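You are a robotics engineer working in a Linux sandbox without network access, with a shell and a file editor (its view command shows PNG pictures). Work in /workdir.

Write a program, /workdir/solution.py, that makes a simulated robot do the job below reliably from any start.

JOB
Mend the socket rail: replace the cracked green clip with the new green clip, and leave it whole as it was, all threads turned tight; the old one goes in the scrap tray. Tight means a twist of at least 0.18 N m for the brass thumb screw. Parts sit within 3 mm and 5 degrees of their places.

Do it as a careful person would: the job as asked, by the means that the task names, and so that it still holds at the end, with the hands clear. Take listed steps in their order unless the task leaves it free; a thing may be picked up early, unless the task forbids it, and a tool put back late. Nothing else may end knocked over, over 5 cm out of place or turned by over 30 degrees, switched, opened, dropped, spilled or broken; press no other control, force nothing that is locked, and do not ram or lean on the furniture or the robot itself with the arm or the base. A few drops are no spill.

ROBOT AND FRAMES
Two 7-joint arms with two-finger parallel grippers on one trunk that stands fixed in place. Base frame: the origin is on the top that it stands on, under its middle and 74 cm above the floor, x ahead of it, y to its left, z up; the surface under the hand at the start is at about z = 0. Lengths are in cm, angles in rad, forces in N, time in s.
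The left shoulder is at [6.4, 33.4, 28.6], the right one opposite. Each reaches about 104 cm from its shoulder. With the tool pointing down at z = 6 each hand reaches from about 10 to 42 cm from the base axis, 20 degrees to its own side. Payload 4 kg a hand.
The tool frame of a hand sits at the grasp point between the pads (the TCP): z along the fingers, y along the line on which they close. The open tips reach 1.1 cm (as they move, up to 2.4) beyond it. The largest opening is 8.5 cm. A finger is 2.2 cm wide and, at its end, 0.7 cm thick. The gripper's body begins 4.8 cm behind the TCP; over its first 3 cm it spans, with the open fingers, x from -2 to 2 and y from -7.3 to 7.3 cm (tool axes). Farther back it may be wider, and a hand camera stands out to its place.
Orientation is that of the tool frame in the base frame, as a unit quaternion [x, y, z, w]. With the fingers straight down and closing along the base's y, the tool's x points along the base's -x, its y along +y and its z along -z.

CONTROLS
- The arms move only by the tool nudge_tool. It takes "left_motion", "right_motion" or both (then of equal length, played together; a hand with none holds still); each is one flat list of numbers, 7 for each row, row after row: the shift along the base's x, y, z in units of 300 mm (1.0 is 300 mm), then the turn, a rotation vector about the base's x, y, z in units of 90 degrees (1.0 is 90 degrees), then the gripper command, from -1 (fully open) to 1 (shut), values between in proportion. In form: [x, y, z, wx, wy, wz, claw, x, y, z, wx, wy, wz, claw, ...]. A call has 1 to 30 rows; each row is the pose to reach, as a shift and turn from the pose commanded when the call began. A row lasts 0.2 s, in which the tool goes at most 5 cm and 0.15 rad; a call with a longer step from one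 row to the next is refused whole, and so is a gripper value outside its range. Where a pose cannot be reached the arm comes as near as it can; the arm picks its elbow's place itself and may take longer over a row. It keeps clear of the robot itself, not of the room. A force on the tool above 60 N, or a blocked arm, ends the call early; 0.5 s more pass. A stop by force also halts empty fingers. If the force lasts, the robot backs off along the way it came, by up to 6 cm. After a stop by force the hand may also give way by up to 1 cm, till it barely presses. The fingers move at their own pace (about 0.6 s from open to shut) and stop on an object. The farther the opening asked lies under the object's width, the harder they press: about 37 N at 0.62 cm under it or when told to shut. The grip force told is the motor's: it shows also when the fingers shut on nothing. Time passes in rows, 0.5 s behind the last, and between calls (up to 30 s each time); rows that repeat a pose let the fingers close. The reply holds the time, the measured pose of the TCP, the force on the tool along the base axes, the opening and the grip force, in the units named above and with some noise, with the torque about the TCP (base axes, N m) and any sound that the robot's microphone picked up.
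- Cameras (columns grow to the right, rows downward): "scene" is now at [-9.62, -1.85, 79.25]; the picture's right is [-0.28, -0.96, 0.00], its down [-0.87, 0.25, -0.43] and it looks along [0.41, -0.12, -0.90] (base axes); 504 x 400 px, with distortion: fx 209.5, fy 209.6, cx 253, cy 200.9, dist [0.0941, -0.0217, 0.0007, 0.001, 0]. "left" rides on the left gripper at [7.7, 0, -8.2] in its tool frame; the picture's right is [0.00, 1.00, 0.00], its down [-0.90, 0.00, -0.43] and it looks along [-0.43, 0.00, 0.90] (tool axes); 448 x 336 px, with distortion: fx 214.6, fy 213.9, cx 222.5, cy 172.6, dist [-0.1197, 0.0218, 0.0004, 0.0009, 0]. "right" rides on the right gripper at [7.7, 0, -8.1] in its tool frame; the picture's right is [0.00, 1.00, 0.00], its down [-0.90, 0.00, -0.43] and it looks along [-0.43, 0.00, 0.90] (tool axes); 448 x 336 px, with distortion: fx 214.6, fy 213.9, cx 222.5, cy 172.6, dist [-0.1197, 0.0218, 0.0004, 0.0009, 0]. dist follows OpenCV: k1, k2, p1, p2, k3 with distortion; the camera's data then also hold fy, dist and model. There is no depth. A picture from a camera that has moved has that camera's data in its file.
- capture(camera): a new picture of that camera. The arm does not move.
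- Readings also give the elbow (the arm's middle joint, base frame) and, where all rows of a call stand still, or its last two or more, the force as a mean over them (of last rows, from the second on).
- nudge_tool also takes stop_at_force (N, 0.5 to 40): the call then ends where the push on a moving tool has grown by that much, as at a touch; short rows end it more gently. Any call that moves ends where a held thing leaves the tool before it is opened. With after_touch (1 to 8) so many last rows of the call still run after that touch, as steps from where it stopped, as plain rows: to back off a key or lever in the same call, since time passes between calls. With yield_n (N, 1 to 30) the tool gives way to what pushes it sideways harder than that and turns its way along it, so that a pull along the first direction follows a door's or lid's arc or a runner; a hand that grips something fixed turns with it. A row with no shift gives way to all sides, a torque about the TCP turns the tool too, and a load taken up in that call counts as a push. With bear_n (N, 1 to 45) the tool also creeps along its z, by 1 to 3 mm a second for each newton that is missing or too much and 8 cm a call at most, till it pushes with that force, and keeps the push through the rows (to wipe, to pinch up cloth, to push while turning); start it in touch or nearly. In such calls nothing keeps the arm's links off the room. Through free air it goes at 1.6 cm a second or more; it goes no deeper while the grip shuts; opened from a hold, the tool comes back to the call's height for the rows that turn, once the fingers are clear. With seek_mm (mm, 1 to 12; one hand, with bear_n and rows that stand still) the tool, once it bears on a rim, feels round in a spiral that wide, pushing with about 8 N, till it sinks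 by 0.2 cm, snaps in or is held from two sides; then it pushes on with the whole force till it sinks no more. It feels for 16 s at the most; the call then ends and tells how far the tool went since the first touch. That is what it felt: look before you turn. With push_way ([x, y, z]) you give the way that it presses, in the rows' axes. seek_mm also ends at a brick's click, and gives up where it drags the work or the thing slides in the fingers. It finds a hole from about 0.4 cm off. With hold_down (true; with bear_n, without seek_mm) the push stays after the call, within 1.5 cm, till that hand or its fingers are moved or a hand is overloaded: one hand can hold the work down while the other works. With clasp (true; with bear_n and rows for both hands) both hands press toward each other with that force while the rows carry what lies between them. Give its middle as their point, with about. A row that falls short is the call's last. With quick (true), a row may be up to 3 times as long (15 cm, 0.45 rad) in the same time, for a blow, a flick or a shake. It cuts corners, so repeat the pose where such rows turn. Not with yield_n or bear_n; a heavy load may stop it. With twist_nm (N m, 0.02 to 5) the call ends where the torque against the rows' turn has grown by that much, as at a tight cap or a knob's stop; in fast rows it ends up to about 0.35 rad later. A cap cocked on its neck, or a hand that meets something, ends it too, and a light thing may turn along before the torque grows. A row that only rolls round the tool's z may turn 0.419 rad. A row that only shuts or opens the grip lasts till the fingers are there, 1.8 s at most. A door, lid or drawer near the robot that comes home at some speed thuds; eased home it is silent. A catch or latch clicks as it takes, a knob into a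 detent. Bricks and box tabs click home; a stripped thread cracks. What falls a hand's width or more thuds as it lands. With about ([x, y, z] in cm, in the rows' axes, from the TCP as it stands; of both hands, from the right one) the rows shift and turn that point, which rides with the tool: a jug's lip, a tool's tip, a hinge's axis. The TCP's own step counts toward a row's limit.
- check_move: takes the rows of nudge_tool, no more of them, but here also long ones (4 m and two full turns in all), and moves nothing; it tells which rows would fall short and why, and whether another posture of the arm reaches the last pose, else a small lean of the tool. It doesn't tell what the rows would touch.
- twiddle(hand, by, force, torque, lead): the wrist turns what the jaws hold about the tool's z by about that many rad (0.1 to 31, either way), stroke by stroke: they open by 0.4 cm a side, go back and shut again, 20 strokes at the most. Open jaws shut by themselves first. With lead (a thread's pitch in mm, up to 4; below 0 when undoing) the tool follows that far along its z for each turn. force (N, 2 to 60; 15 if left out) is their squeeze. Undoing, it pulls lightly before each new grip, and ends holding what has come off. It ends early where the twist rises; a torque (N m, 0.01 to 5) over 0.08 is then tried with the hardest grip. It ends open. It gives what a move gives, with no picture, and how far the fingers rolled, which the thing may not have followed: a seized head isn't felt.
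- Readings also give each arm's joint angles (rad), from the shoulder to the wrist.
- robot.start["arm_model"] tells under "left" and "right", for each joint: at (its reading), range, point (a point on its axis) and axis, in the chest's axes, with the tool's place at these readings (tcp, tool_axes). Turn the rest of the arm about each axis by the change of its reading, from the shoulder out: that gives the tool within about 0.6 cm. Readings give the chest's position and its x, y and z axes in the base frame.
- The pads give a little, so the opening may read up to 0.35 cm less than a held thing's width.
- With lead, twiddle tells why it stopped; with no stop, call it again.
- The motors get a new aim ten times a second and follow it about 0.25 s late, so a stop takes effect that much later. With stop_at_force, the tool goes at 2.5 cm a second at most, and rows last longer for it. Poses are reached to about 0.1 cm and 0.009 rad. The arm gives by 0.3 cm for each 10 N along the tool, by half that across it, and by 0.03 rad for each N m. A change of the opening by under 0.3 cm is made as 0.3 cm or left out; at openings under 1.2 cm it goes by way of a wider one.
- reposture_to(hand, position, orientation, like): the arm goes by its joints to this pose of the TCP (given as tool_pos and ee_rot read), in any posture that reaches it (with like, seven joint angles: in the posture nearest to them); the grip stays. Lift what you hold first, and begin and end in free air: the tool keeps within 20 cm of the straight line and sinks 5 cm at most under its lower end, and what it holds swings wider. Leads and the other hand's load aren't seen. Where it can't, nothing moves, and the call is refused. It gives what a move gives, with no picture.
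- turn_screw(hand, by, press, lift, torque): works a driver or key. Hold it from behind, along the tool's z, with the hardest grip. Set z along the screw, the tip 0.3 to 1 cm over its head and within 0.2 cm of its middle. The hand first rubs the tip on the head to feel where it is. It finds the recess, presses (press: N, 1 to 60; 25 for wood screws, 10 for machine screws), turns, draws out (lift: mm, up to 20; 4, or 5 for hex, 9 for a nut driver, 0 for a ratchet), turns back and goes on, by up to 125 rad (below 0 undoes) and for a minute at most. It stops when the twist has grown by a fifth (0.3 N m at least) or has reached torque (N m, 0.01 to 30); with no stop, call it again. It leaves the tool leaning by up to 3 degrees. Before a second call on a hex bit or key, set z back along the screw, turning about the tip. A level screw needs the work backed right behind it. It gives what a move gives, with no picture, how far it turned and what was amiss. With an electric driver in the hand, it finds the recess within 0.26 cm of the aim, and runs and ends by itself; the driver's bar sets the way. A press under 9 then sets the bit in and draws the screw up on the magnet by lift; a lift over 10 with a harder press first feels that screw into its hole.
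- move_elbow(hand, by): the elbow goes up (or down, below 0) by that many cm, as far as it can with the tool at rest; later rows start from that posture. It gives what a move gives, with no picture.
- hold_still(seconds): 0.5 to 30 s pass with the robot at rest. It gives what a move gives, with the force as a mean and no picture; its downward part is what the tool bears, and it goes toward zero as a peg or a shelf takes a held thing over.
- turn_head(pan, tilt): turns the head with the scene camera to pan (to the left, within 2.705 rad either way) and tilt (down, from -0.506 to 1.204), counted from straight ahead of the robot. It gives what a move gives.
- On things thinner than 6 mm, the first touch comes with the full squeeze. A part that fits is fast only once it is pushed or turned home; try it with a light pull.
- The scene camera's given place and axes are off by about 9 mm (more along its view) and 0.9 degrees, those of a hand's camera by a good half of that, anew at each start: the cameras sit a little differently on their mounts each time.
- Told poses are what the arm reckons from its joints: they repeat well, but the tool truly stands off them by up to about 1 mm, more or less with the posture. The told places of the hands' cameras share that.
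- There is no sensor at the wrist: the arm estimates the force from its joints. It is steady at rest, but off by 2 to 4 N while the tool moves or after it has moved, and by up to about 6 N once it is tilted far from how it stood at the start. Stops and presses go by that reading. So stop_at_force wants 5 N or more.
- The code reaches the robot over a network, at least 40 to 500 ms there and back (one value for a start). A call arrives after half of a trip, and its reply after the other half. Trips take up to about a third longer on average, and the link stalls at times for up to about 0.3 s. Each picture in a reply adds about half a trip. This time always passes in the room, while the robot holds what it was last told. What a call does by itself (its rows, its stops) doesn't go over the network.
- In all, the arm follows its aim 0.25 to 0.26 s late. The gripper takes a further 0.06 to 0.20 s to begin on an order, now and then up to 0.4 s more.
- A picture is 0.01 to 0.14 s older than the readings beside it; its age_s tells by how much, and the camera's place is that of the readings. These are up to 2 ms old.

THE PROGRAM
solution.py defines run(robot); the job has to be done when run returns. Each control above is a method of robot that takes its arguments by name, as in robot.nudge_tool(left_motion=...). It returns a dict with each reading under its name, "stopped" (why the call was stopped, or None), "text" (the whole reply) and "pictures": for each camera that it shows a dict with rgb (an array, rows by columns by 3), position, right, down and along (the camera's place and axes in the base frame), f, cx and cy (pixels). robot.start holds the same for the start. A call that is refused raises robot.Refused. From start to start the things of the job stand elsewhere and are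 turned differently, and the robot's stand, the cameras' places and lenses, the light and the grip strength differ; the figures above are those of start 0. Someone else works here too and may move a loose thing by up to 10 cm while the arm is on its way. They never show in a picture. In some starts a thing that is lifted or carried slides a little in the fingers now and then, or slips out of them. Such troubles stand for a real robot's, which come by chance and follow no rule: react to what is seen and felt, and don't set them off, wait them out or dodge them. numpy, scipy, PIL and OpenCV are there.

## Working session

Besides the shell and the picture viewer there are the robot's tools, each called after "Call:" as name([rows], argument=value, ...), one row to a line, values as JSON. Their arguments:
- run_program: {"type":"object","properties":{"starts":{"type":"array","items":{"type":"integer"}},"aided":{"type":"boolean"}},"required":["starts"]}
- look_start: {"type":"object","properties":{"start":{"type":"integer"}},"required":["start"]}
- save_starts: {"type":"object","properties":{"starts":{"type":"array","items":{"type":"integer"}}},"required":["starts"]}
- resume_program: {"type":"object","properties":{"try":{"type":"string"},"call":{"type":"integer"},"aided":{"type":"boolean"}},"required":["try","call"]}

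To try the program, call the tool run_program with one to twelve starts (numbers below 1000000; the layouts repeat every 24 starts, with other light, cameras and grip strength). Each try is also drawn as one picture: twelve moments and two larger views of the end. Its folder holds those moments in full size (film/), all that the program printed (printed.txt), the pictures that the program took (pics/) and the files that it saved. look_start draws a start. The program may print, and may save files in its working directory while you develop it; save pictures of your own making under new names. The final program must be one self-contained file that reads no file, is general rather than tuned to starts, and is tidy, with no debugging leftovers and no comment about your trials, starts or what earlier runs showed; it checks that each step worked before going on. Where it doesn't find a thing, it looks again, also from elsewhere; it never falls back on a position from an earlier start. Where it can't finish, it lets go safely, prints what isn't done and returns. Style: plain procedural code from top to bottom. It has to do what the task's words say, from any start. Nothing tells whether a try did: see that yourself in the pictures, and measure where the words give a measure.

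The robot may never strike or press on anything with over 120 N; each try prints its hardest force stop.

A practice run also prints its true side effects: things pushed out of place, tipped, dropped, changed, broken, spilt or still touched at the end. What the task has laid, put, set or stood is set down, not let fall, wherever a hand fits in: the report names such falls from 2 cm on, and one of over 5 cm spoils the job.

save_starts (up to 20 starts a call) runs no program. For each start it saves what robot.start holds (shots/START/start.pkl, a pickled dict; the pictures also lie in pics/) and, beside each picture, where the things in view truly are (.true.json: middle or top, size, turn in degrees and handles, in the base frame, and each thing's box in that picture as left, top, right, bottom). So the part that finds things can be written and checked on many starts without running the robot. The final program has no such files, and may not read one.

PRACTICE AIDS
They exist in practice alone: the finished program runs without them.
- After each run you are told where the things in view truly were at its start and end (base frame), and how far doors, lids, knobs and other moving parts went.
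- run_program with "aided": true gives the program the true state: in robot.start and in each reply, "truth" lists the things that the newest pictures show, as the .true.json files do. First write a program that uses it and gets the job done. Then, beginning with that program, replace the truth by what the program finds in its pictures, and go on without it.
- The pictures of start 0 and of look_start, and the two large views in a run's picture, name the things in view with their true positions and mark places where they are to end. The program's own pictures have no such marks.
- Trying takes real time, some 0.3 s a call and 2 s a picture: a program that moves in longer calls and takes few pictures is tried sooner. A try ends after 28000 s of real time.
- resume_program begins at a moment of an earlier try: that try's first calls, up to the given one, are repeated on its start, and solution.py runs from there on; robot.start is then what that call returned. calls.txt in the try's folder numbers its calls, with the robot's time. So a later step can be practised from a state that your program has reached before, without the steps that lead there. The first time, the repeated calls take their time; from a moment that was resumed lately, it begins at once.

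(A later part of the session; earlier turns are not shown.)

```bash
cd /workdir; ls; wc -l src/*; cat src/a_base.py
```

```text
__pycache__
dev
fk.sh
lay.py
mk.sh
pics
runs
shots
solution.py
src
start0
tw.sh
  182 src/a_base.py
  222 src/b_vision.py
  227 src/c_motion.py
  274 src/d_handle.py
  235 src/e_job.py
   91 src/z_dev.py
 1231 total
"""Mend the socket rail: swap the cracked green clip for the new one and put all the rest back as it was.

Lengths are in cm and angles in rad. A pose is a 4 x 4 matrix, in the base frame unless said otherwise.
A thing's own frame sits at the middle of its foot; the board's x runs along the rail to its open end.
`w` is what the program knows of the world: the last readings, and where each thing is and what carries it.
"""
from itertools import product
from types import SimpleNamespace

import cv2
import numpy as np
from numpy.linalg import inv, norm
from scipy.ndimage import map_coordinates
from scipy.optimize import least_squares
from scipy.sparse.csgraph import dijkstra
from scipy.spatial import ConvexHull
from scipy.spatial.transform import Rotation


# ---------------------------------------------------------------- geometry

def pose(x=0, y=0, z=0, yaw=0, pitch=0, roll=0):
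    """A pose, or an array of poses if any argument is an array."""
    values = np.stack(np.broadcast_arrays(x, y, z, yaw, pitch, roll), -1)
    flat = values.reshape(-1, 6)
    poses = np.tile(np.eye(4), (len(flat), 1, 1))
    poses[:, :3, :3] = Rotation.from_euler('ZYX', flat[:, 3:]).as_matrix()
    poses[:, :3, 3] = flat[:, :3]
    return poses.reshape(values.shape[:-1] + (4, 4))


def apply(place, points):
    return np.asarray(points, float) @ np.swapaxes(place[..., :3, :3], -1, -2) + place[..., None, :3, 3]


def yaw_of(place):
    return np.arctan2(place[1, 0], place[0, 0])


def lean_of(place):
    return np.arccos(np.clip(place[..., 2, 2], -1, 1))


def apart(a, b):
    """The distance and the angle between poses."""
    cosine = (np.sum(a[..., :3, :3] * b[..., :3, :3], (-1, -2)) - 1) / 2
    return norm(a[..., :3, 3] - b[..., :3, 3], axis=-1), np.arccos(np.clip(cosine, -1, 1))


def near(a, b, distance, angle):
    far, turned = apart(a, b)
    return (far < distance) & (turned < angle)


def grid(*axes):
    return np.array(list(product(*axes)), float)


def box(length, width, height, foot=np.eye(4), skin=0.0):
    """A solid: its middle, its half sizes, its corners, and a skin that the robot keeps out of."""
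    half = np.array([length, width, height]) / 2
    middle = foot @ pose(z=height / 2)
    return SimpleNamespace(middle=middle, half=half, skin=skin, corners=apply(middle, grid(*[(-1, 1)] * 3) * half))


def drum(diameter, height, foot=np.eye(4)):
    solid = box(0, 0, height, foot)
    angle, level = grid(np.arange(24) * np.pi / 12, (0, height)).T
    solid.half[:2] = diameter / 2
    solid.corners = apply(foot, np.c_[np.cos(angle) * diameter / 2, np.sin(angle) * diameter / 2, level])
    return solid


def rod(start, end, radius):
    x, y, z = np.subtract(end, start)
    return box(0, 0, norm([x, y, z]), pose(*start, np.arctan2(y, x), np.arctan2(np.hypot(x, y), z)), radius)


# ---------------------------------------------------------------- the things and the robot

BOARD_TOP = 2.2
RAIL_TOP = 0.9
CLIP_TOP = 1.6
HOLE = 8.5
SEATS = {'red': -16.1, 'white': -12.29, 'yellow': -8.48, 'cracked': -4.67, 'orange': -0.86, 'blue': 2.95, 'stop': 7.4}
SOCKETS = {'red': 1.8, 'white': 1.9, 'yellow': 2.0, 'green': 2.2, 'orange': 2.5, 'blue': 2.7}
CLIPS = ('red', 'white', 'yellow', 'cracked', 'orange', 'blue', 'new')
PARTS = (*CLIPS, 'stop', 'green socket')
TOPS = {'table': 0, 'board': BOARD_TOP, 'tray': 0.4, **dict.fromkeys(CLIPS, CLIP_TOP)}
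ENTRY = 9.7  # where a clip stands just clear of the rail's tip
HANGS = {'stop': 0.6, 'green socket': 1.2}  # how far the screw sinks when its stop is lifted; the stud's length
THREAD = 31  # how far the screw turns in its thread
TIGHT = 0.32  # N m; well over the twist that the job asks for, since the wrist only estimates it
TITLES = {'board': 'board', 'hole': 'screw hole', 'stop': 'end stop', 'screw': 'thumb screw', 'tray': 'scrap tray',
          'green socket': 'green socket', **{name: name + ' clip' for name in CLIPS}}
SHEET = pose(roll=np.radians(64)) @ pose(y=14.85)

# The first solid of a shape is the one that is looked for in pictures.
SHAPES = {
    'board': [box(39, 8.4, BOARD_TOP), box(25.1, 2, RAIL_TOP, pose(-5.45, 0, BOARD_TOP)),
              box(1.5, 5, 1.6, pose(-18.75, 0, BOARD_TOP))],
    'hole': [drum(0.66, 0.01)],
    'stop': [box(5, 3.4, CLIP_TOP)],
    'screw': [drum(2.6, 1.6, pose(z=2.8)), drum(1.2, 0.6, pose(z=2.2)), drum(0.6, 2.2)],
    'tray': [box(12.4, 9.4, 0.1, pose(z=2.5), skin=-np.inf)] + [box(13, 0.4, 2.6, pose(y=y), 0.4) for y in (-4.8, 4.8)]
            + [box(0.4, 10, 2.6, pose(x), 0.4) for x in (-6.3, 6.3)],
    'leaflet': [box(42, 29.7, 0.1, SHEET, skin=1.5), box(42, 17, 1, pose(y=8.5), skin=1.5),
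                box(30, 8, 18, pose(y=13), skin=1.5)],
    **{name: [box(3.8, 3.4, CLIP_TOP), drum(0.9, 1.2, pose(z=CLIP_TOP))] for name in CLIPS},
    **{colour + ' socket': [drum(size, 1.0, pose(z=1.6)), drum(size, 3.6)] for colour, size in SOCKETS.items()},
}

HANDS = ('left', 'right')
OTHER = {'left': 'right', 'right': 'left'}
SHOULDER = {'left': np.array([6, 33, 28.57]), 'right': np.array([6, -33, 28.57])}
WRIST_SENSE = {'left': 1, 'right': -1}  # the way the last joint turns about the tool's z
UPPER_ARM, FOREARM, WRIST = 42.08, 31.43, 30.95
WIDE_OPEN = 8.5
SLACK = 1.3  # how much wider than a thing the fingers open
SQUEEZE = 0.9  # how much narrower than a thing they are told to close
DOWN = pose(roll=np.pi)
HOVER = pose(z=-6)  # from a grasp to the pose from which the hand looks before it
HEAD = rod((-16, 0, 74), (-16, 0, 84), 10)
MAST = np.linspace((1.6, 0, 11), (-17, 0, 72), 5)
TRUNK = [drum(9.2, 9), box(19.5, 7, 4, pose(-1.5, 0, 8), skin=0.5)]
TRUNK += [rod(low, high, 2.5) for low, high in zip(MAST, MAST[1:])]
TRUNK += [rod(top * (1, 1, 0), top, 4.8) for top in SHOULDER.values()]
TRUNK += [rod(top - (0, 0, 2), top, 7) for top in SHOULDER.values()]


def where(w, name):
    if name == 'table':
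        return np.eye(4)
    if name in HANDS:
        place = pose(*w.told[name + '_tool_pos'])
        place[:3, :3] = Rotation.from_quat(w.told[name + '_ee_rot']).as_matrix()
        return place
    return where(w, w.on[name]) @ w.at[name]


def note(w, name, place, on=None):
    """Remember where a thing is, and with `on` what carries it from now on."""
    w.on[name] = on or w.on.get(name, 'table')
    w.at[name] = inv(where(w, w.on[name])) @ place


def rides(w, name, carrier):
    return name == carrier or (name in w.on and rides(w, w.on[name], carrier))


def riders(w, carrier):
    return [name for name in w.on if rides(w, name, carrier)]


def on_rail(w, along):
    return where(w, 'board') @ pose(along, 0, BOARD_TOP)


def along_rail(w, name):
    return (inv(where(w, 'board')) @ where(w, name))[0, 3]


def engaged(w, name):
    """Whether the rail holds a clip or the end stop, so that it can only slide."""
    return name in (*CLIPS, 'stop') and w.on.get(name) == 'board' and along_rail(w, name) < 7.9


def corners(w, name):
    return apply(where(w, name), np.vstack([solid.corners for solid in SHAPES[name]]))


def finger_reach(opening):
    """How far the finger tips stand out beyond the TCP."""
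    return np.sqrt(5.715 ** 2 - (opening / 2 - 0.71) ** 2) - 3.645


def arm_solids(w, hand):
    tool, elbow = where(w, hand), w.told[hand + '_elbow']
    wrist, palm, camera, left, right, tips = apply(tool, [(0, 0, -WRIST), (0, 0, -8), (6, 0, -13), (0, -4.5, -5),
                                                          (0, 4.5, -5), (0, 0, -3)])
    return [rod(SHOULDER[hand], elbow, 6.5), rod(elbow, wrist, 6), rod(wrist, palm, 4.6), rod(palm, camera, 4.6),
            rod(left, right, 3.5), rod(palm, tips, 5.5)]
```

```bash
cd /workdir; cat src/d_handle.py
```

```text
# ---------------------------------------------------------------- keeping track of things

def ground(w, place):
    """What a loose part at this place rests on."""
    for name in ('board', 'tray'):
        if name in w.on and all(abs(inv(where(w, name)) @ place)[:2, 3] < SHAPES[name][0].half[:2]):
            return name
    return 'table'


def resting(w, place, on):
    return pose(*place[:2, 3], where(w, on)[2, 3] + TOPS[on], yaw_of(place))


def see(w, view, name, spread=0):
    """Update where a thing is from a view: close to where it was, or else within `spread`. False if it isn't seen."""
    around, on = where(w, name if name in w.on else 'board'), None
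    place, support = fit(w, view, name, around) if name in w.on else (None, 0)
    if spread and support < 0.8:
        to_beat = support + 0.1
        for level in (0, BOARD_TOP) if name in PARTS else [around[2, 3]]:
            guess = spot(w, view, name, pose(*around[:2, 3], level, yaw_of(around)), spread)
            for turn in () if guess is None else (0, np.pi / 2) if name in CLIPS else (0,):
                below = ground(w, guess) if name in PARTS else None
                found, match = fit(w, view, name, (resting(w, guess, below) if below else guess) @ pose(yaw=turn), 0.8)
                if match > max(support, to_beat):
                    place, support, on = found, match, below
    if support < (0.4 if name in ('leaflet', 'cracked', 'tray') else 0.55):
        return False
    if place[:3, 0] @ around[:3, 0] < 0 and name != 'leaflet':
        place = place @ pose(yaw=np.pi)
    note(w, name, place, on)
    return True


def look(w, hand, name):
    """Look with a hand's camera for the board, with its screw hole as a landmark, and for a thing."""
    view = capture(w, hand)
    if see(w, view, 'board'):
        hole, support = fit(w, view, 'hole', where(w, 'hole'))
        if support > 0.7:
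            note(w, 'board', pose(*(hole - where(w, 'hole'))[:3, 3]) @ where(w, 'board'))
    elif rides(w, name, 'board'):
        return False
    return name == 'board' or see(w, view, name, 0 if engaged(w, name) or name == 'tray' else 14)


def search(w, name):
    """Look for a thing from more and more places until a hand's camera has seen it from close by; gives that view."""
    last = where(w, name if name in w.on else 'board')[:2, 3]
    behind_arms = [top[:2] * 1.45 for top in SHOULDER.values()]
    ring = [last + 22 * np.array([np.cos(angle), np.sin(angle)]) for angle in np.arange(6) * np.pi / 3]
    points = [last] * (name in w.on) + sorted(behind_arms, key=lambda point: norm(point - last))[:1] + ring
    for skip, point in product((0, 5), points):
        hand = visit(w, point, 20, skip=skip)
        for camera in [hand, 'scene'] if hand else ['scene']:
            view = capture(w, camera)
            if see(w, view, name, 70):
                hand = visit(w, where(w, name)[:2, 3], 12 if name in CLIPS else 18, skip=skip)
                view = capture(w, hand or 'scene')
                if hand and see(w, view, name, 12):
                    return view
    raise RuntimeError(f'the {TITLES[name]} is nowhere to be seen')


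# ---------------------------------------------------------------- handling things

def grasps(name):
    """Ways to hold a thing: tool poses in its frame, its width between the fingers, and how awkward each way is."""
    if name == 'screw':
        yaws, pitches, tips = np.arange(12) * np.pi / 6, [0], 2.8
    elif name == 'green socket':
        yaws, pitches, tips = np.arange(8) * np.pi / 4, (0, 0.2, 0.4), 1.5
    else:
        yaws, pitches, tips = np.arange(4) * np.pi / 2, np.arange(-4, 6) * 0.15, 0.55
    yaw, pitch = grid(yaws, pitches).T
    half = SHAPES[name][0].half
    widths = 2 * np.where(abs(np.cos(yaw)) > 0.7, half[1], half[0])
    height = tips + 0.6 * np.cos(pitch) + 0.8 * abs(np.sin(pitch))
    tools = pose(0, 0, height, yaw, -pitch) @ DOWN @ pose(z=0.6 - finger_reach(widths))
    return tools, widths, 3 * abs(pitch) + (pitch < 0) + (widths > 2 * half[1]) * (6 if name == 'stop' else 1)


def effort(w, name, places):
    """How awkward it is to hold a thing at each of the places: hands x grasps x places, infinite where impossible."""
    tools, widths, awkward = grasps(name)
    spins = pose(yaw=np.arange(0, 2 * np.pi, 0.4 if name == 'screw' else 7))
    costs = np.full((2, len(tools), len(places)), np.inf)
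    for (h, hand), width in product(enumerate(HANDS), set(widths)):
        at = (np.asarray(places)[None] @ tools[widths == width, None]).reshape(-1, 4, 4)
        balls, span = np.vstack(hand_balls(width + SLACK) @ spins), stretch(hand, at)
        fingers, body = (np.minimum(*(clearance(w, hand, each, balls[part], name, True) for each in (at, at @ HOVER)))
                         for part in (balls[:, 3] < 1, balls[:, 3] >= 1))
        cost = np.maximum([5 * (0.3 - fingers), 1.5 - body, (30 - span) / 8, (span - 70) / 6], 0).sum(0)
        costs[h, widths == width] = np.where(np.minimum(fingers, body) < 0, np.inf, cost).reshape(-1, len(places))
    return costs + awkward[:, None] / 2


def free_places(w, name, point):
    """Places on the table round a point, in line with the board, that leave room for a thing and the fingers."""
    board = where(w, 'board')
    places = board @ pose(*grid(np.arange(-45, 46, 3), np.r_[-44.7:-8:3, 8.7:30:3]).T)
    feet = [corners(w, each) for each in ('board', 'tray', 'leaflet', 'new')] + [solid.corners for solid in TRUNK]
    feet = np.vstack(feet)
    sides = ConvexHull(feet[feet[:, 2] < 0.5, :2]).equations
    on_table = (places[:, :2, 3] @ sides[:, :2].T + sides[:, 2]).max(1) < 0
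    places = places[on_table & (room_around(w, places[:, :3, 3] + (0, 0, 1), TRUNK, name) > 4.4)]
    distance = norm(places[:, :2, 3] - point[:2], axis=1)
    return places[np.argsort(distance)[:50]], np.sort(distance)[:50]


def can_carry(w, hand, name, grasp, width, goal):
    held = SimpleNamespace(**vars(w) | {'on': w.on | {name: hand}, 'at': w.at | {name: inv(grasp)}})
    return route(held, hand, above(w, name, where(w, name)) @ grasp, above(w, name, goal) @ grasp, width) is not None


def above(w, name, place):
    """Where a carried thing is just clear of a place."""
    return pose(z=1.1 + HANGS.get(name, 0) + 2.6 * (ground(w, place) == 'tray')) @ place


def approach(w, name, goals, extra=0.0, sliding=False):
    """Put open fingers round a thing, in a grasp that also suits one of the goals (all of them, for sliding).

    Gives the grip: its hand, grasp and width, the goal's number, and what the thing is on. None if no grasp serves.
    """
    tools, widths, _ = grasps(name)
    landmark = w.on[name] if w.on[name] in CLIPS else name
    setbacks, board_checked = np.zeros((2, len(tools), 1)), False
    if sliding:
        setbacks[:, widths > widths.min()] = np.inf
    for _ in range(14):
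        place = where(w, name)
        costs = effort(w, name, np.r_[[place], goals()])
        there = costs[..., 1:].max(2, keepdims=True) if sliding else costs[..., 1:] + extra
        costs = costs[..., :1] + there + setbacks + [way_to(w, hand, place @ tools)[:, None] for hand in HANDS]
        h, g, goal = np.unravel_index(costs.argmin(), costs.shape)
        if costs[h, g, goal] == np.inf:
            return None
        hand, grasp = HANDS[h], tools[g]
        park(w, OTHER[hand])
        if name != 'screw' and not sliding and not can_carry(w, hand, name, grasp, widths[g], goals()[goal]):
            setbacks[h, g] += 3
        elif not travel(w, hand, place @ grasp @ HOVER, widths[g] + SLACK):
            setbacks[h, g] += 10
        elif not look(w, hand, landmark) and not (board_checked and engaged(w, landmark)):
            search(w, 'board')
            board_checked = True
            if not engaged(w, landmark):
                setbacks[h, g] += 1
                search(w, landmark)
        elif near(where(w, name), place, 0.8, 0.15):
            target = where(w, name) @ grasp
            if glide(w, hand, target @ HOVER) and glide(w, hand, target, 0.5, stop_at_force=9):
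                return SimpleNamespace(name=name, hand=hand, grasp=grasp, width=widths[g], goal=goal, on=w.on[name])
            setbacks[h, g] += 2
            glide(w, hand, target @ HOVER)
    raise RuntimeError(f'the fingers do not get round the {TITLES[name]}')


def settle(w, hand, target):
    """Take out what is left of the tool's error."""
    return near(where(w, hand), target, 0.08, 0.01) or glide(w, hand, target)


def holding(w, grip):
    return abs(w.told[grip.hand + '_gripper_width'] - grip.width) < 0.35 and w.told[grip.hand + '_grip_force'] > 8


def take(w, name, goals, extra=0.0, sliding=False):
    """Grip a thing as approach() chooses. Gives the grip, or None."""
    for _ in range(4):
        grip = approach(w, name, goals, extra, sliding)
        if grip is None:
            return None
        set_jaws(w, grip.hand, grip.width - SQUEEZE)
        if holding(w, grip):
            note(w, name, where(w, grip.hand) @ inv(grip.grasp), grip.hand)
            return grip
        withdraw(w, grip.hand, max(grip.width, w.told[grip.hand + '_gripper_width']))
        see(w, search(w, 'board'), name, 20)
    raise RuntimeError(f'the {TITLES[name]} cannot be gripped')


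def withdraw(w, hand, width):
    set_jaws(w, hand, min(width + SLACK, WIDE_OPEN))
    glide(w, hand, where(w, hand) @ HOVER, 1.5)


def release(w, grip, on):
    """Let go of a thing that now rests on `on`, and back off."""
    note(w, grip.name, resting(w, where(w, grip.name), on), on)
    if grip.name == 'stop':
        note(w, 'screw', where(w, 'stop') @ pose(HOLE - SEATS['stop']))
    withdraw(w, grip.hand, grip.width)


def lower(w, grip, place):
    """Lower the held thing until it rests on a place; a socket feels about for its stud. False if it stays high."""
    shifts, leeway = [(0, 0)], 1.2
    if grip.name == 'green socket':
        shifts, leeway = [(0, 0), (0.35, 0), (-0.35, 0), (0, 0.35), (0, -0.35), (0.7, 0), (-0.7, 0)], 0.8
    for x, y in shifts:
        aim = place @ pose(*apply(pose(yaw=yaw_of(grip.grasp)), [(x, y, 0)])[0])
        settle(w, grip.hand, above(w, grip.name, aim) @ grip.grasp)
        glide(w, grip.hand, aim @ grip.grasp, 0.25, stop_at_force=7)
        if near(where(w, grip.name), aim, leeway, 0.05):
            return True
        glide(w, grip.hand, above(w, grip.name, aim) @ grip.grasp, 0.5)
    return False


def set_down(w, grip, on, goal):
    """Carry the held thing to its goal on `on` and let go. Failing that, put it back, or find it if it has fallen."""
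    hand, name, origin = grip.hand, grip.name, where(w, grip.name)

    def bring_over(place):
        return holding(w, grip) and travel(w, hand, above(w, name, place) @ grip.grasp) and holding(w, grip)

    glide(w, hand, above(w, name, origin) @ grip.grasp, 0.5)
    if name == 'stop':
        note(w, 'screw', where(w, 'stop') @ pose(HOLE - SEATS['stop'], 0, -HANGS['stop']))
    for _ in range(3):
        place = goal()
        if bring_over(place) and (on == 'table' or look(w, hand, on)) and near(goal(), place, 0.8, 0.15):
            if lower(w, grip, goal()) and holding(w, grip):
                release(w, grip, on)
                return look(w, hand, on if on in CLIPS else name) and w.on[name] == on
    if bring_over(origin) and lower(w, grip, origin):
        release(w, grip, grip.on)
        search(w, 'board' if on == 'table' else on)
    elif holding(w, grip):
        raise RuntimeError(f'the {TITLES[name]} cannot be set down')
    else:
        release(w, grip, ground(w, where(w, name)))
        search(w, name)
    return False


def carry(w, name, on, goals, extra=0.0):
    """Lift a thing and set it down on `on` at the handiest of the goals, by way of the table if need be."""
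    for _ in range(8):
        support, targets = on, goals
        grip = take(w, name, goals, extra)
        if grip is None:
            relays, distance = free_places(w, name, (where(w, name) + goals()[0])[:3, 3] / 2)
            onward = (effort(w, name, relays) + (effort(w, name, goals()) + extra).min(2, keepdims=True)).min((0, 1))
            support, targets = 'table', lambda: relays
            grip = take(w, name, targets, onward + distance / 20)
        if grip is None:
            break
        if set_down(w, grip, support, lambda: targets()[grip.goal]) and targets is goals:
            return grip.hand
    raise RuntimeError(f'the {TITLES[name]} cannot be brought to its place')


def slide(w, name, along):
    """Slide a clip along the rail's line, and check that the board has not simply come along."""
    for _ in range(4):
        grip = take(w, name, lambda: on_rail(w, np.linspace(along_rail(w, name), along, 6)), sliding=True)
        if grip is None:
            break
        start, end = on_rail(w, np.array([along_rail(w, name), along])) @ grip.grasp
        follow(w, grip.hand, np.r_[line(where(w, grip.hand), start, 0.3), line(start, end, 0.5)], stop_at_force=12)
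        left_at = resting(w, where(w, name), 'board')
        release(w, grip, 'board')
        if not look(w, grip.hand, name):
            search(w, 'board')
            note(w, name, left_at)
        if near(where(w, name), on_rail(w, along), 0.4, 0.1):
            return
    raise RuntimeError(f'the {TITLES[name]} does not slide to its place')
```

```bash
cd /workdir; cat src/e_job.py
```

```text
# ---------------------------------------------------------------- the steps of the job

def find_board(w, view):
    guess = spot(w, view, 'board', pose(30, 0, 0, -np.pi / 2), 65)
    board, support = (None, 0) if guess is None else fit(w, view, 'board', guess, 1.0)
    if support < 0.6:
        return False
    lane = grid(np.arange(3, 17, 0.5), (-1, 0, 1), [BOARD_TOP + 1])
    boards = board @ pose(yaw=np.array([0, np.pi]))
    bare = sample(tint(view, 'wood'), project(view, apply(boards, lane))).mean(1)
    note(w, 'board', boards[bare.argmax()])
    for name, along in [*SEATS.items(), ('hole', HOLE)]:
        note(w, name, on_rail(w, along), 'board')
    for clip, colour in zip(SEATS, SOCKETS):
        note(w, colour + ' socket', where(w, clip) @ pose(z=CLIP_TOP), clip)
    note(w, 'screw', on_rail(w, HOLE) @ pose(z=-HANGS['stop']), 'stop')
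    return True


def survey(w):
    """Find everything, first roughly from the head and then closely, and calibrate the cameras."""
    open_views = {hand: [new_view(w, hand, w.told['pictures'][hand])] for hand in HANDS}
    for hand in HANDS:
        glide(w, hand, pose(z=max(34 - where(w, hand)[2, 3], 0)) @ where(w, hand), 3)
    pan, tilt = w.told['head pan, tilt']
    for turn in (0, 0.4, -0.4, 0.9, -0.9):
        if turn:
            w.told = w.robot.turn_head(pan=pan + turn, tilt=tilt)
        view = capture(w, 'scene')
        if ('board' in w.on or find_board(w, view)) and see(w, view, 'leaflet', 50):
            break
    else:
        raise RuntimeError('the board or the leaflet beside it is nowhere to be seen')
    for name in ('tray', 'new'):
        see(w, view, name, 70)

    # There is a wall behind the leaflet; whichever way it runs, all that is known so far is on this side of it.
    angles = yaw_of(where(w, 'leaflet')) + np.pi / 2 + np.linspace(-0.5, 0.5, 7)
    w.wall_normals = np.c_[np.cos(angles), np.sin(angles)]
    robot = TRUNK + arm_solids(w, 'left') + arm_solids(w, 'right')
    w.wall_offsets = np.vstack([corners(w, name)[:, :2] @ w.wall_normals.T for name in w.on]
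                               + [solid.corners[:, :2] @ w.wall_normals.T + solid.skin for solid in robot]).max(0) + 2

    rough = where(w, 'board')
    for hand in sorted(HANDS, key=lambda hand: -norm(rough[:2, 3] - SHOULDER[hand][:2])):
        for skip in (0, 5, 10, 15):
            visit(w, rough[:2, 3], 20, [hand], skip)
            open_views[hand].append(capture(w, hand))
            if calibrate(w, hand, open_views[hand]):
                break
        else:
            raise RuntimeError(f'the {hand} camera does not make out its fingers')
    search(w, 'board')
    correction = where(w, 'board') @ inv(rough)
    if near(where(w, 'board'), rough, 5, 0.1):
        w.trim['scene'] = inv(view.eye) @ correction @ view.eye
        for name in {'leaflet', 'tray', 'new'} & set(w.on):
            note(w, name, correction @ where(w, name))
    for name in ('tray', 'new'):
        search(w, name)


def fetch_new_clip(w):
    """Stand the new clip beside the rail's open end, where it can be given the socket and be put on the rail."""
    places, distance = free_places(w, 'new', on_rail(w, ENTRY)[:3, 3])
    extra = distance / 6 + norm(places[:, :3, 3] - where(w, 'new')[:3, 3], axis=1) / 15
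    for name, up in (('new', pose()), ('green socket', pose(z=CLIP_TOP))):
        costs = effort(w, name, np.r_[[on_rail(w, ENTRY)], places] @ up)
        extra = extra + (costs[..., :1] + costs[..., 1:]).min((0, 1))
    carry(w, 'new', 'table', lambda: places, extra)


def twiddle(w, hand, by, **limit):
    """Turn the screw between the fingers. Gives the reason for a stop, if there was one."""
    w.told = w.robot.twiddle(hand=hand, by=by, lead=float(np.sign(by)), force=25, **limit)
    w.jaws[hand] = w.told[hand + '_gripper_width'] - SQUEEZE * (w.told[hand + '_grip_force'] > 5)
    return w.told['stopped'] or ''


def unscrew(w, grip):
    """Turn the screw out of its thread. It is free, and stays held, once a light pull leaves the board behind."""
    hand = grip.hand
    for _ in range(3):
        if 'come off' in twiddle(w, hand, -2) or 'come off' in twiddle(w, hand, -THREAD, torque=TIGHT / 2):
            return
        start = where(w, hand)
        set_jaws(w, hand, grip.width - SQUEEZE)
        glide(w, hand, pose(z=0.55) @ start, 0.1)
        if holding(w, grip) and w.told[hand + '_ft_force'][2] > -4.7:
            return
        glide(w, hand, start, 0.1)
    raise RuntimeError('the thumb screw does not come out')


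def screw_in(w, hand):
    """Turn the screw in. True if it ran the length of its thread and then stands firm against the twist."""
    turned = 0
    for by in (THREAD, THREAD / 2, 1):
        firm = 'torque' in twiddle(w, hand, by, torque=TIGHT)
        turned += w.told['fingers rolled']
        if firm and w.told['fingers rolled'] < 0.3:
            return turned > 0.75 * THREAD
    return False


def take_screw(w, along):
    grip = take(w, 'screw', lambda: [on_rail(w, along)])
    if grip is None:
        raise RuntimeError('the thumb screw is out of reach')
    return grip


def push_screw(w, hand, along):
    """Slide the end stop along the rail by the held screw, and lower the screw's tip to the board."""
    target = pose(*on_rail(w, along)[:3, 3], yaw_of(where(w, hand))) @ grasps('screw')[0][0]
    glide(w, hand, pose(z=target[2, 3] + 0.3 - where(w, hand)[2, 3]) @ where(w, hand))
    glide(w, hand, pose(z=0.3) @ target, 0.4, stop_at_force=12)
    glide(w, hand, pose(z=-0.1) @ target, 0.1)


def leave_screw(w, grip, along, depth=0.0):
    """Let go of the screw, which stands there in the end stop, and unwind the wrist."""
    note(w, 'stop', on_rail(w, along - HOLE + SEATS['stop']))
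    note(w, 'screw', on_rail(w, along) @ pose(z=-depth), 'stop')
    withdraw(w, grip.hand, grip.width)
    wound = WRIST_SENSE[grip.hand] * w.told[grip.hand + '_joint angles'][6]
    follow(w, grip.hand, where(w, grip.hand) @ pose(yaw=np.linspace(0, -wound, 25)))


def undo_screw(w):
    """Undo the screw and, without taking it out of the end stop, draw the stop off the rail by it."""
    grip = take_screw(w, HOLE + 3)
    unscrew(w, grip)
    note(w, 'board', pose(*(where(w, 'screw') - where(w, 'hole'))[:2, 3]) @ where(w, 'board'))
    push_screw(w, grip.hand, HOLE + 3)
    leave_screw(w, grip, HOLE + 3)
    see(w, search(w, 'board'), 'stop', 6)
    if engaged(w, 'stop'):
        raise RuntimeError('the end stop does not come off the rail')


def set_stop_aside(w):
    places, distance = free_places(w, 'stop', on_rail(w, 17)[:3, 3])
    crowding = np.maximum(11 - norm(places[:, :3, 3] - where(w, 'new')[:3, 3], axis=1), 0)
    carry(w, 'stop', 'table', lambda: places, distance / 8 + crowding)


def slide_clips_off(w):
    slide(w, 'blue', 18.3)
    slide(w, 'orange', 14.3)
    slide(w, 'cracked', ENTRY)


def move_socket(w):
    carry(w, 'green socket', 'new', lambda: [where(w, 'new') @ pose(z=CLIP_TOP)])


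def scrap_old_clip(w):
    carry(w, 'cracked', 'tray', lambda: where(w, 'tray') @ pose(z=TOPS['tray'], yaw=np.arange(12) * np.pi / 6))


def slide_clips_on(w):
    carry(w, 'new', 'board', lambda: [on_rail(w, ENTRY)])
    for name, seat in (('new', 'cracked'), ('orange', 'orange'), ('blue', 'blue')):
        slide(w, name, SEATS[seat])


def refit_stop(w):
    """Stand the end stop behind the rail. If the screw leans in it, lifting the stop once more sets it upright."""
    for _ in range(3):
        hand = carry(w, 'stop', 'board', lambda: [on_rail(w, 12.6)])
        if look(w, hand, 'screw') and norm(w.at['screw'][:2, 3] - (HOLE - SEATS['stop'], 0)) < 0.35:
            return


def tighten_screw(w):
    """Push the end stop home by its screw, and turn the screw into its hole until it is tight."""
    for along in (HOLE - 0.05, HOLE - 0.3, HOLE + 0.2):
        grip = take_screw(w, along)
        push_screw(w, grip.hand, along)
        follow(w, grip.hand, where(w, grip.hand) @ pose(z=0.15, yaw=np.linspace(0.1, 1, 10)))
        if screw_in(w, grip.hand):
            leave_screw(w, grip, HOLE, HANGS['stop'])
            return
        unscrew(w, grip)
        push_screw(w, grip.hand, HOLE + 1)
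        leave_screw(w, grip, HOLE + 1)
    raise RuntimeError('the thumb screw does not take its thread')


def check_rail(w):
    seats = {'new': SEATS['cracked'], 'orange': SEATS['orange'], 'blue': SEATS['blue'], 'screw': HOLE}
    view = search(w, 'board')
    for name, along in seats.items():
        if not see(w, view, name):
            search(w, name)
        if norm((where(w, name) - on_rail(w, along))[:2, 3]) > 0.6:
            raise RuntimeError(f'the {TITLES[name]} is not in its place')


def clear_hands(w):
    for hand in HANDS:
        park(w, hand)


def let_go(w):
    """Set down whatever a hand still holds, right where it is, and lift the hand off it."""
    for hand in HANDS:
        if w.told[hand + '_grip_force'] > 8:
            glide(w, hand, pose(z=2.2 - where(w, hand)[2, 3]) @ where(w, hand), 0.3, stop_at_force=7)
        if where(w, hand)[2, 3] < 9:
            withdraw(w, hand, w.told[hand + '_gripper_width'])


STEPS = [('find the things', survey), ('undo the thumb screw', undo_screw), ('set the end stop aside', set_stop_aside),
         ('slide the clips off', slide_clips_off), ('fetch the new clip', fetch_new_clip),
         ('move the socket to the new clip', move_socket), ('scrap the cracked clip', scrap_old_clip),
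         ('slide the clips on', slide_clips_on), ('put the end stop back', refit_stop),
         ('tighten the thumb screw', tighten_screw), ('check the rail', check_rail),
         ('take the hands clear', clear_hands)]


def run(robot):
    w = SimpleNamespace(robot=robot, told=robot.start, on={}, at={}, jaws=dict.fromkeys(HANDS, WIDE_OPEN),
                        parked=dict.fromkeys(HANDS, False), trim=dict.fromkeys(HANDS + ('scene',), np.eye(4)))
    for number, (_, step) in enumerate(STEPS):
        try:
            step(w)
        except (RuntimeError, robot.Refused) as trouble:
            print(f'Stopped because {trouble}. Not done:', '; '.join(title for title, _ in STEPS[number:]))
            let_go(w)
            return
    print('The socket rail is mended.')
```

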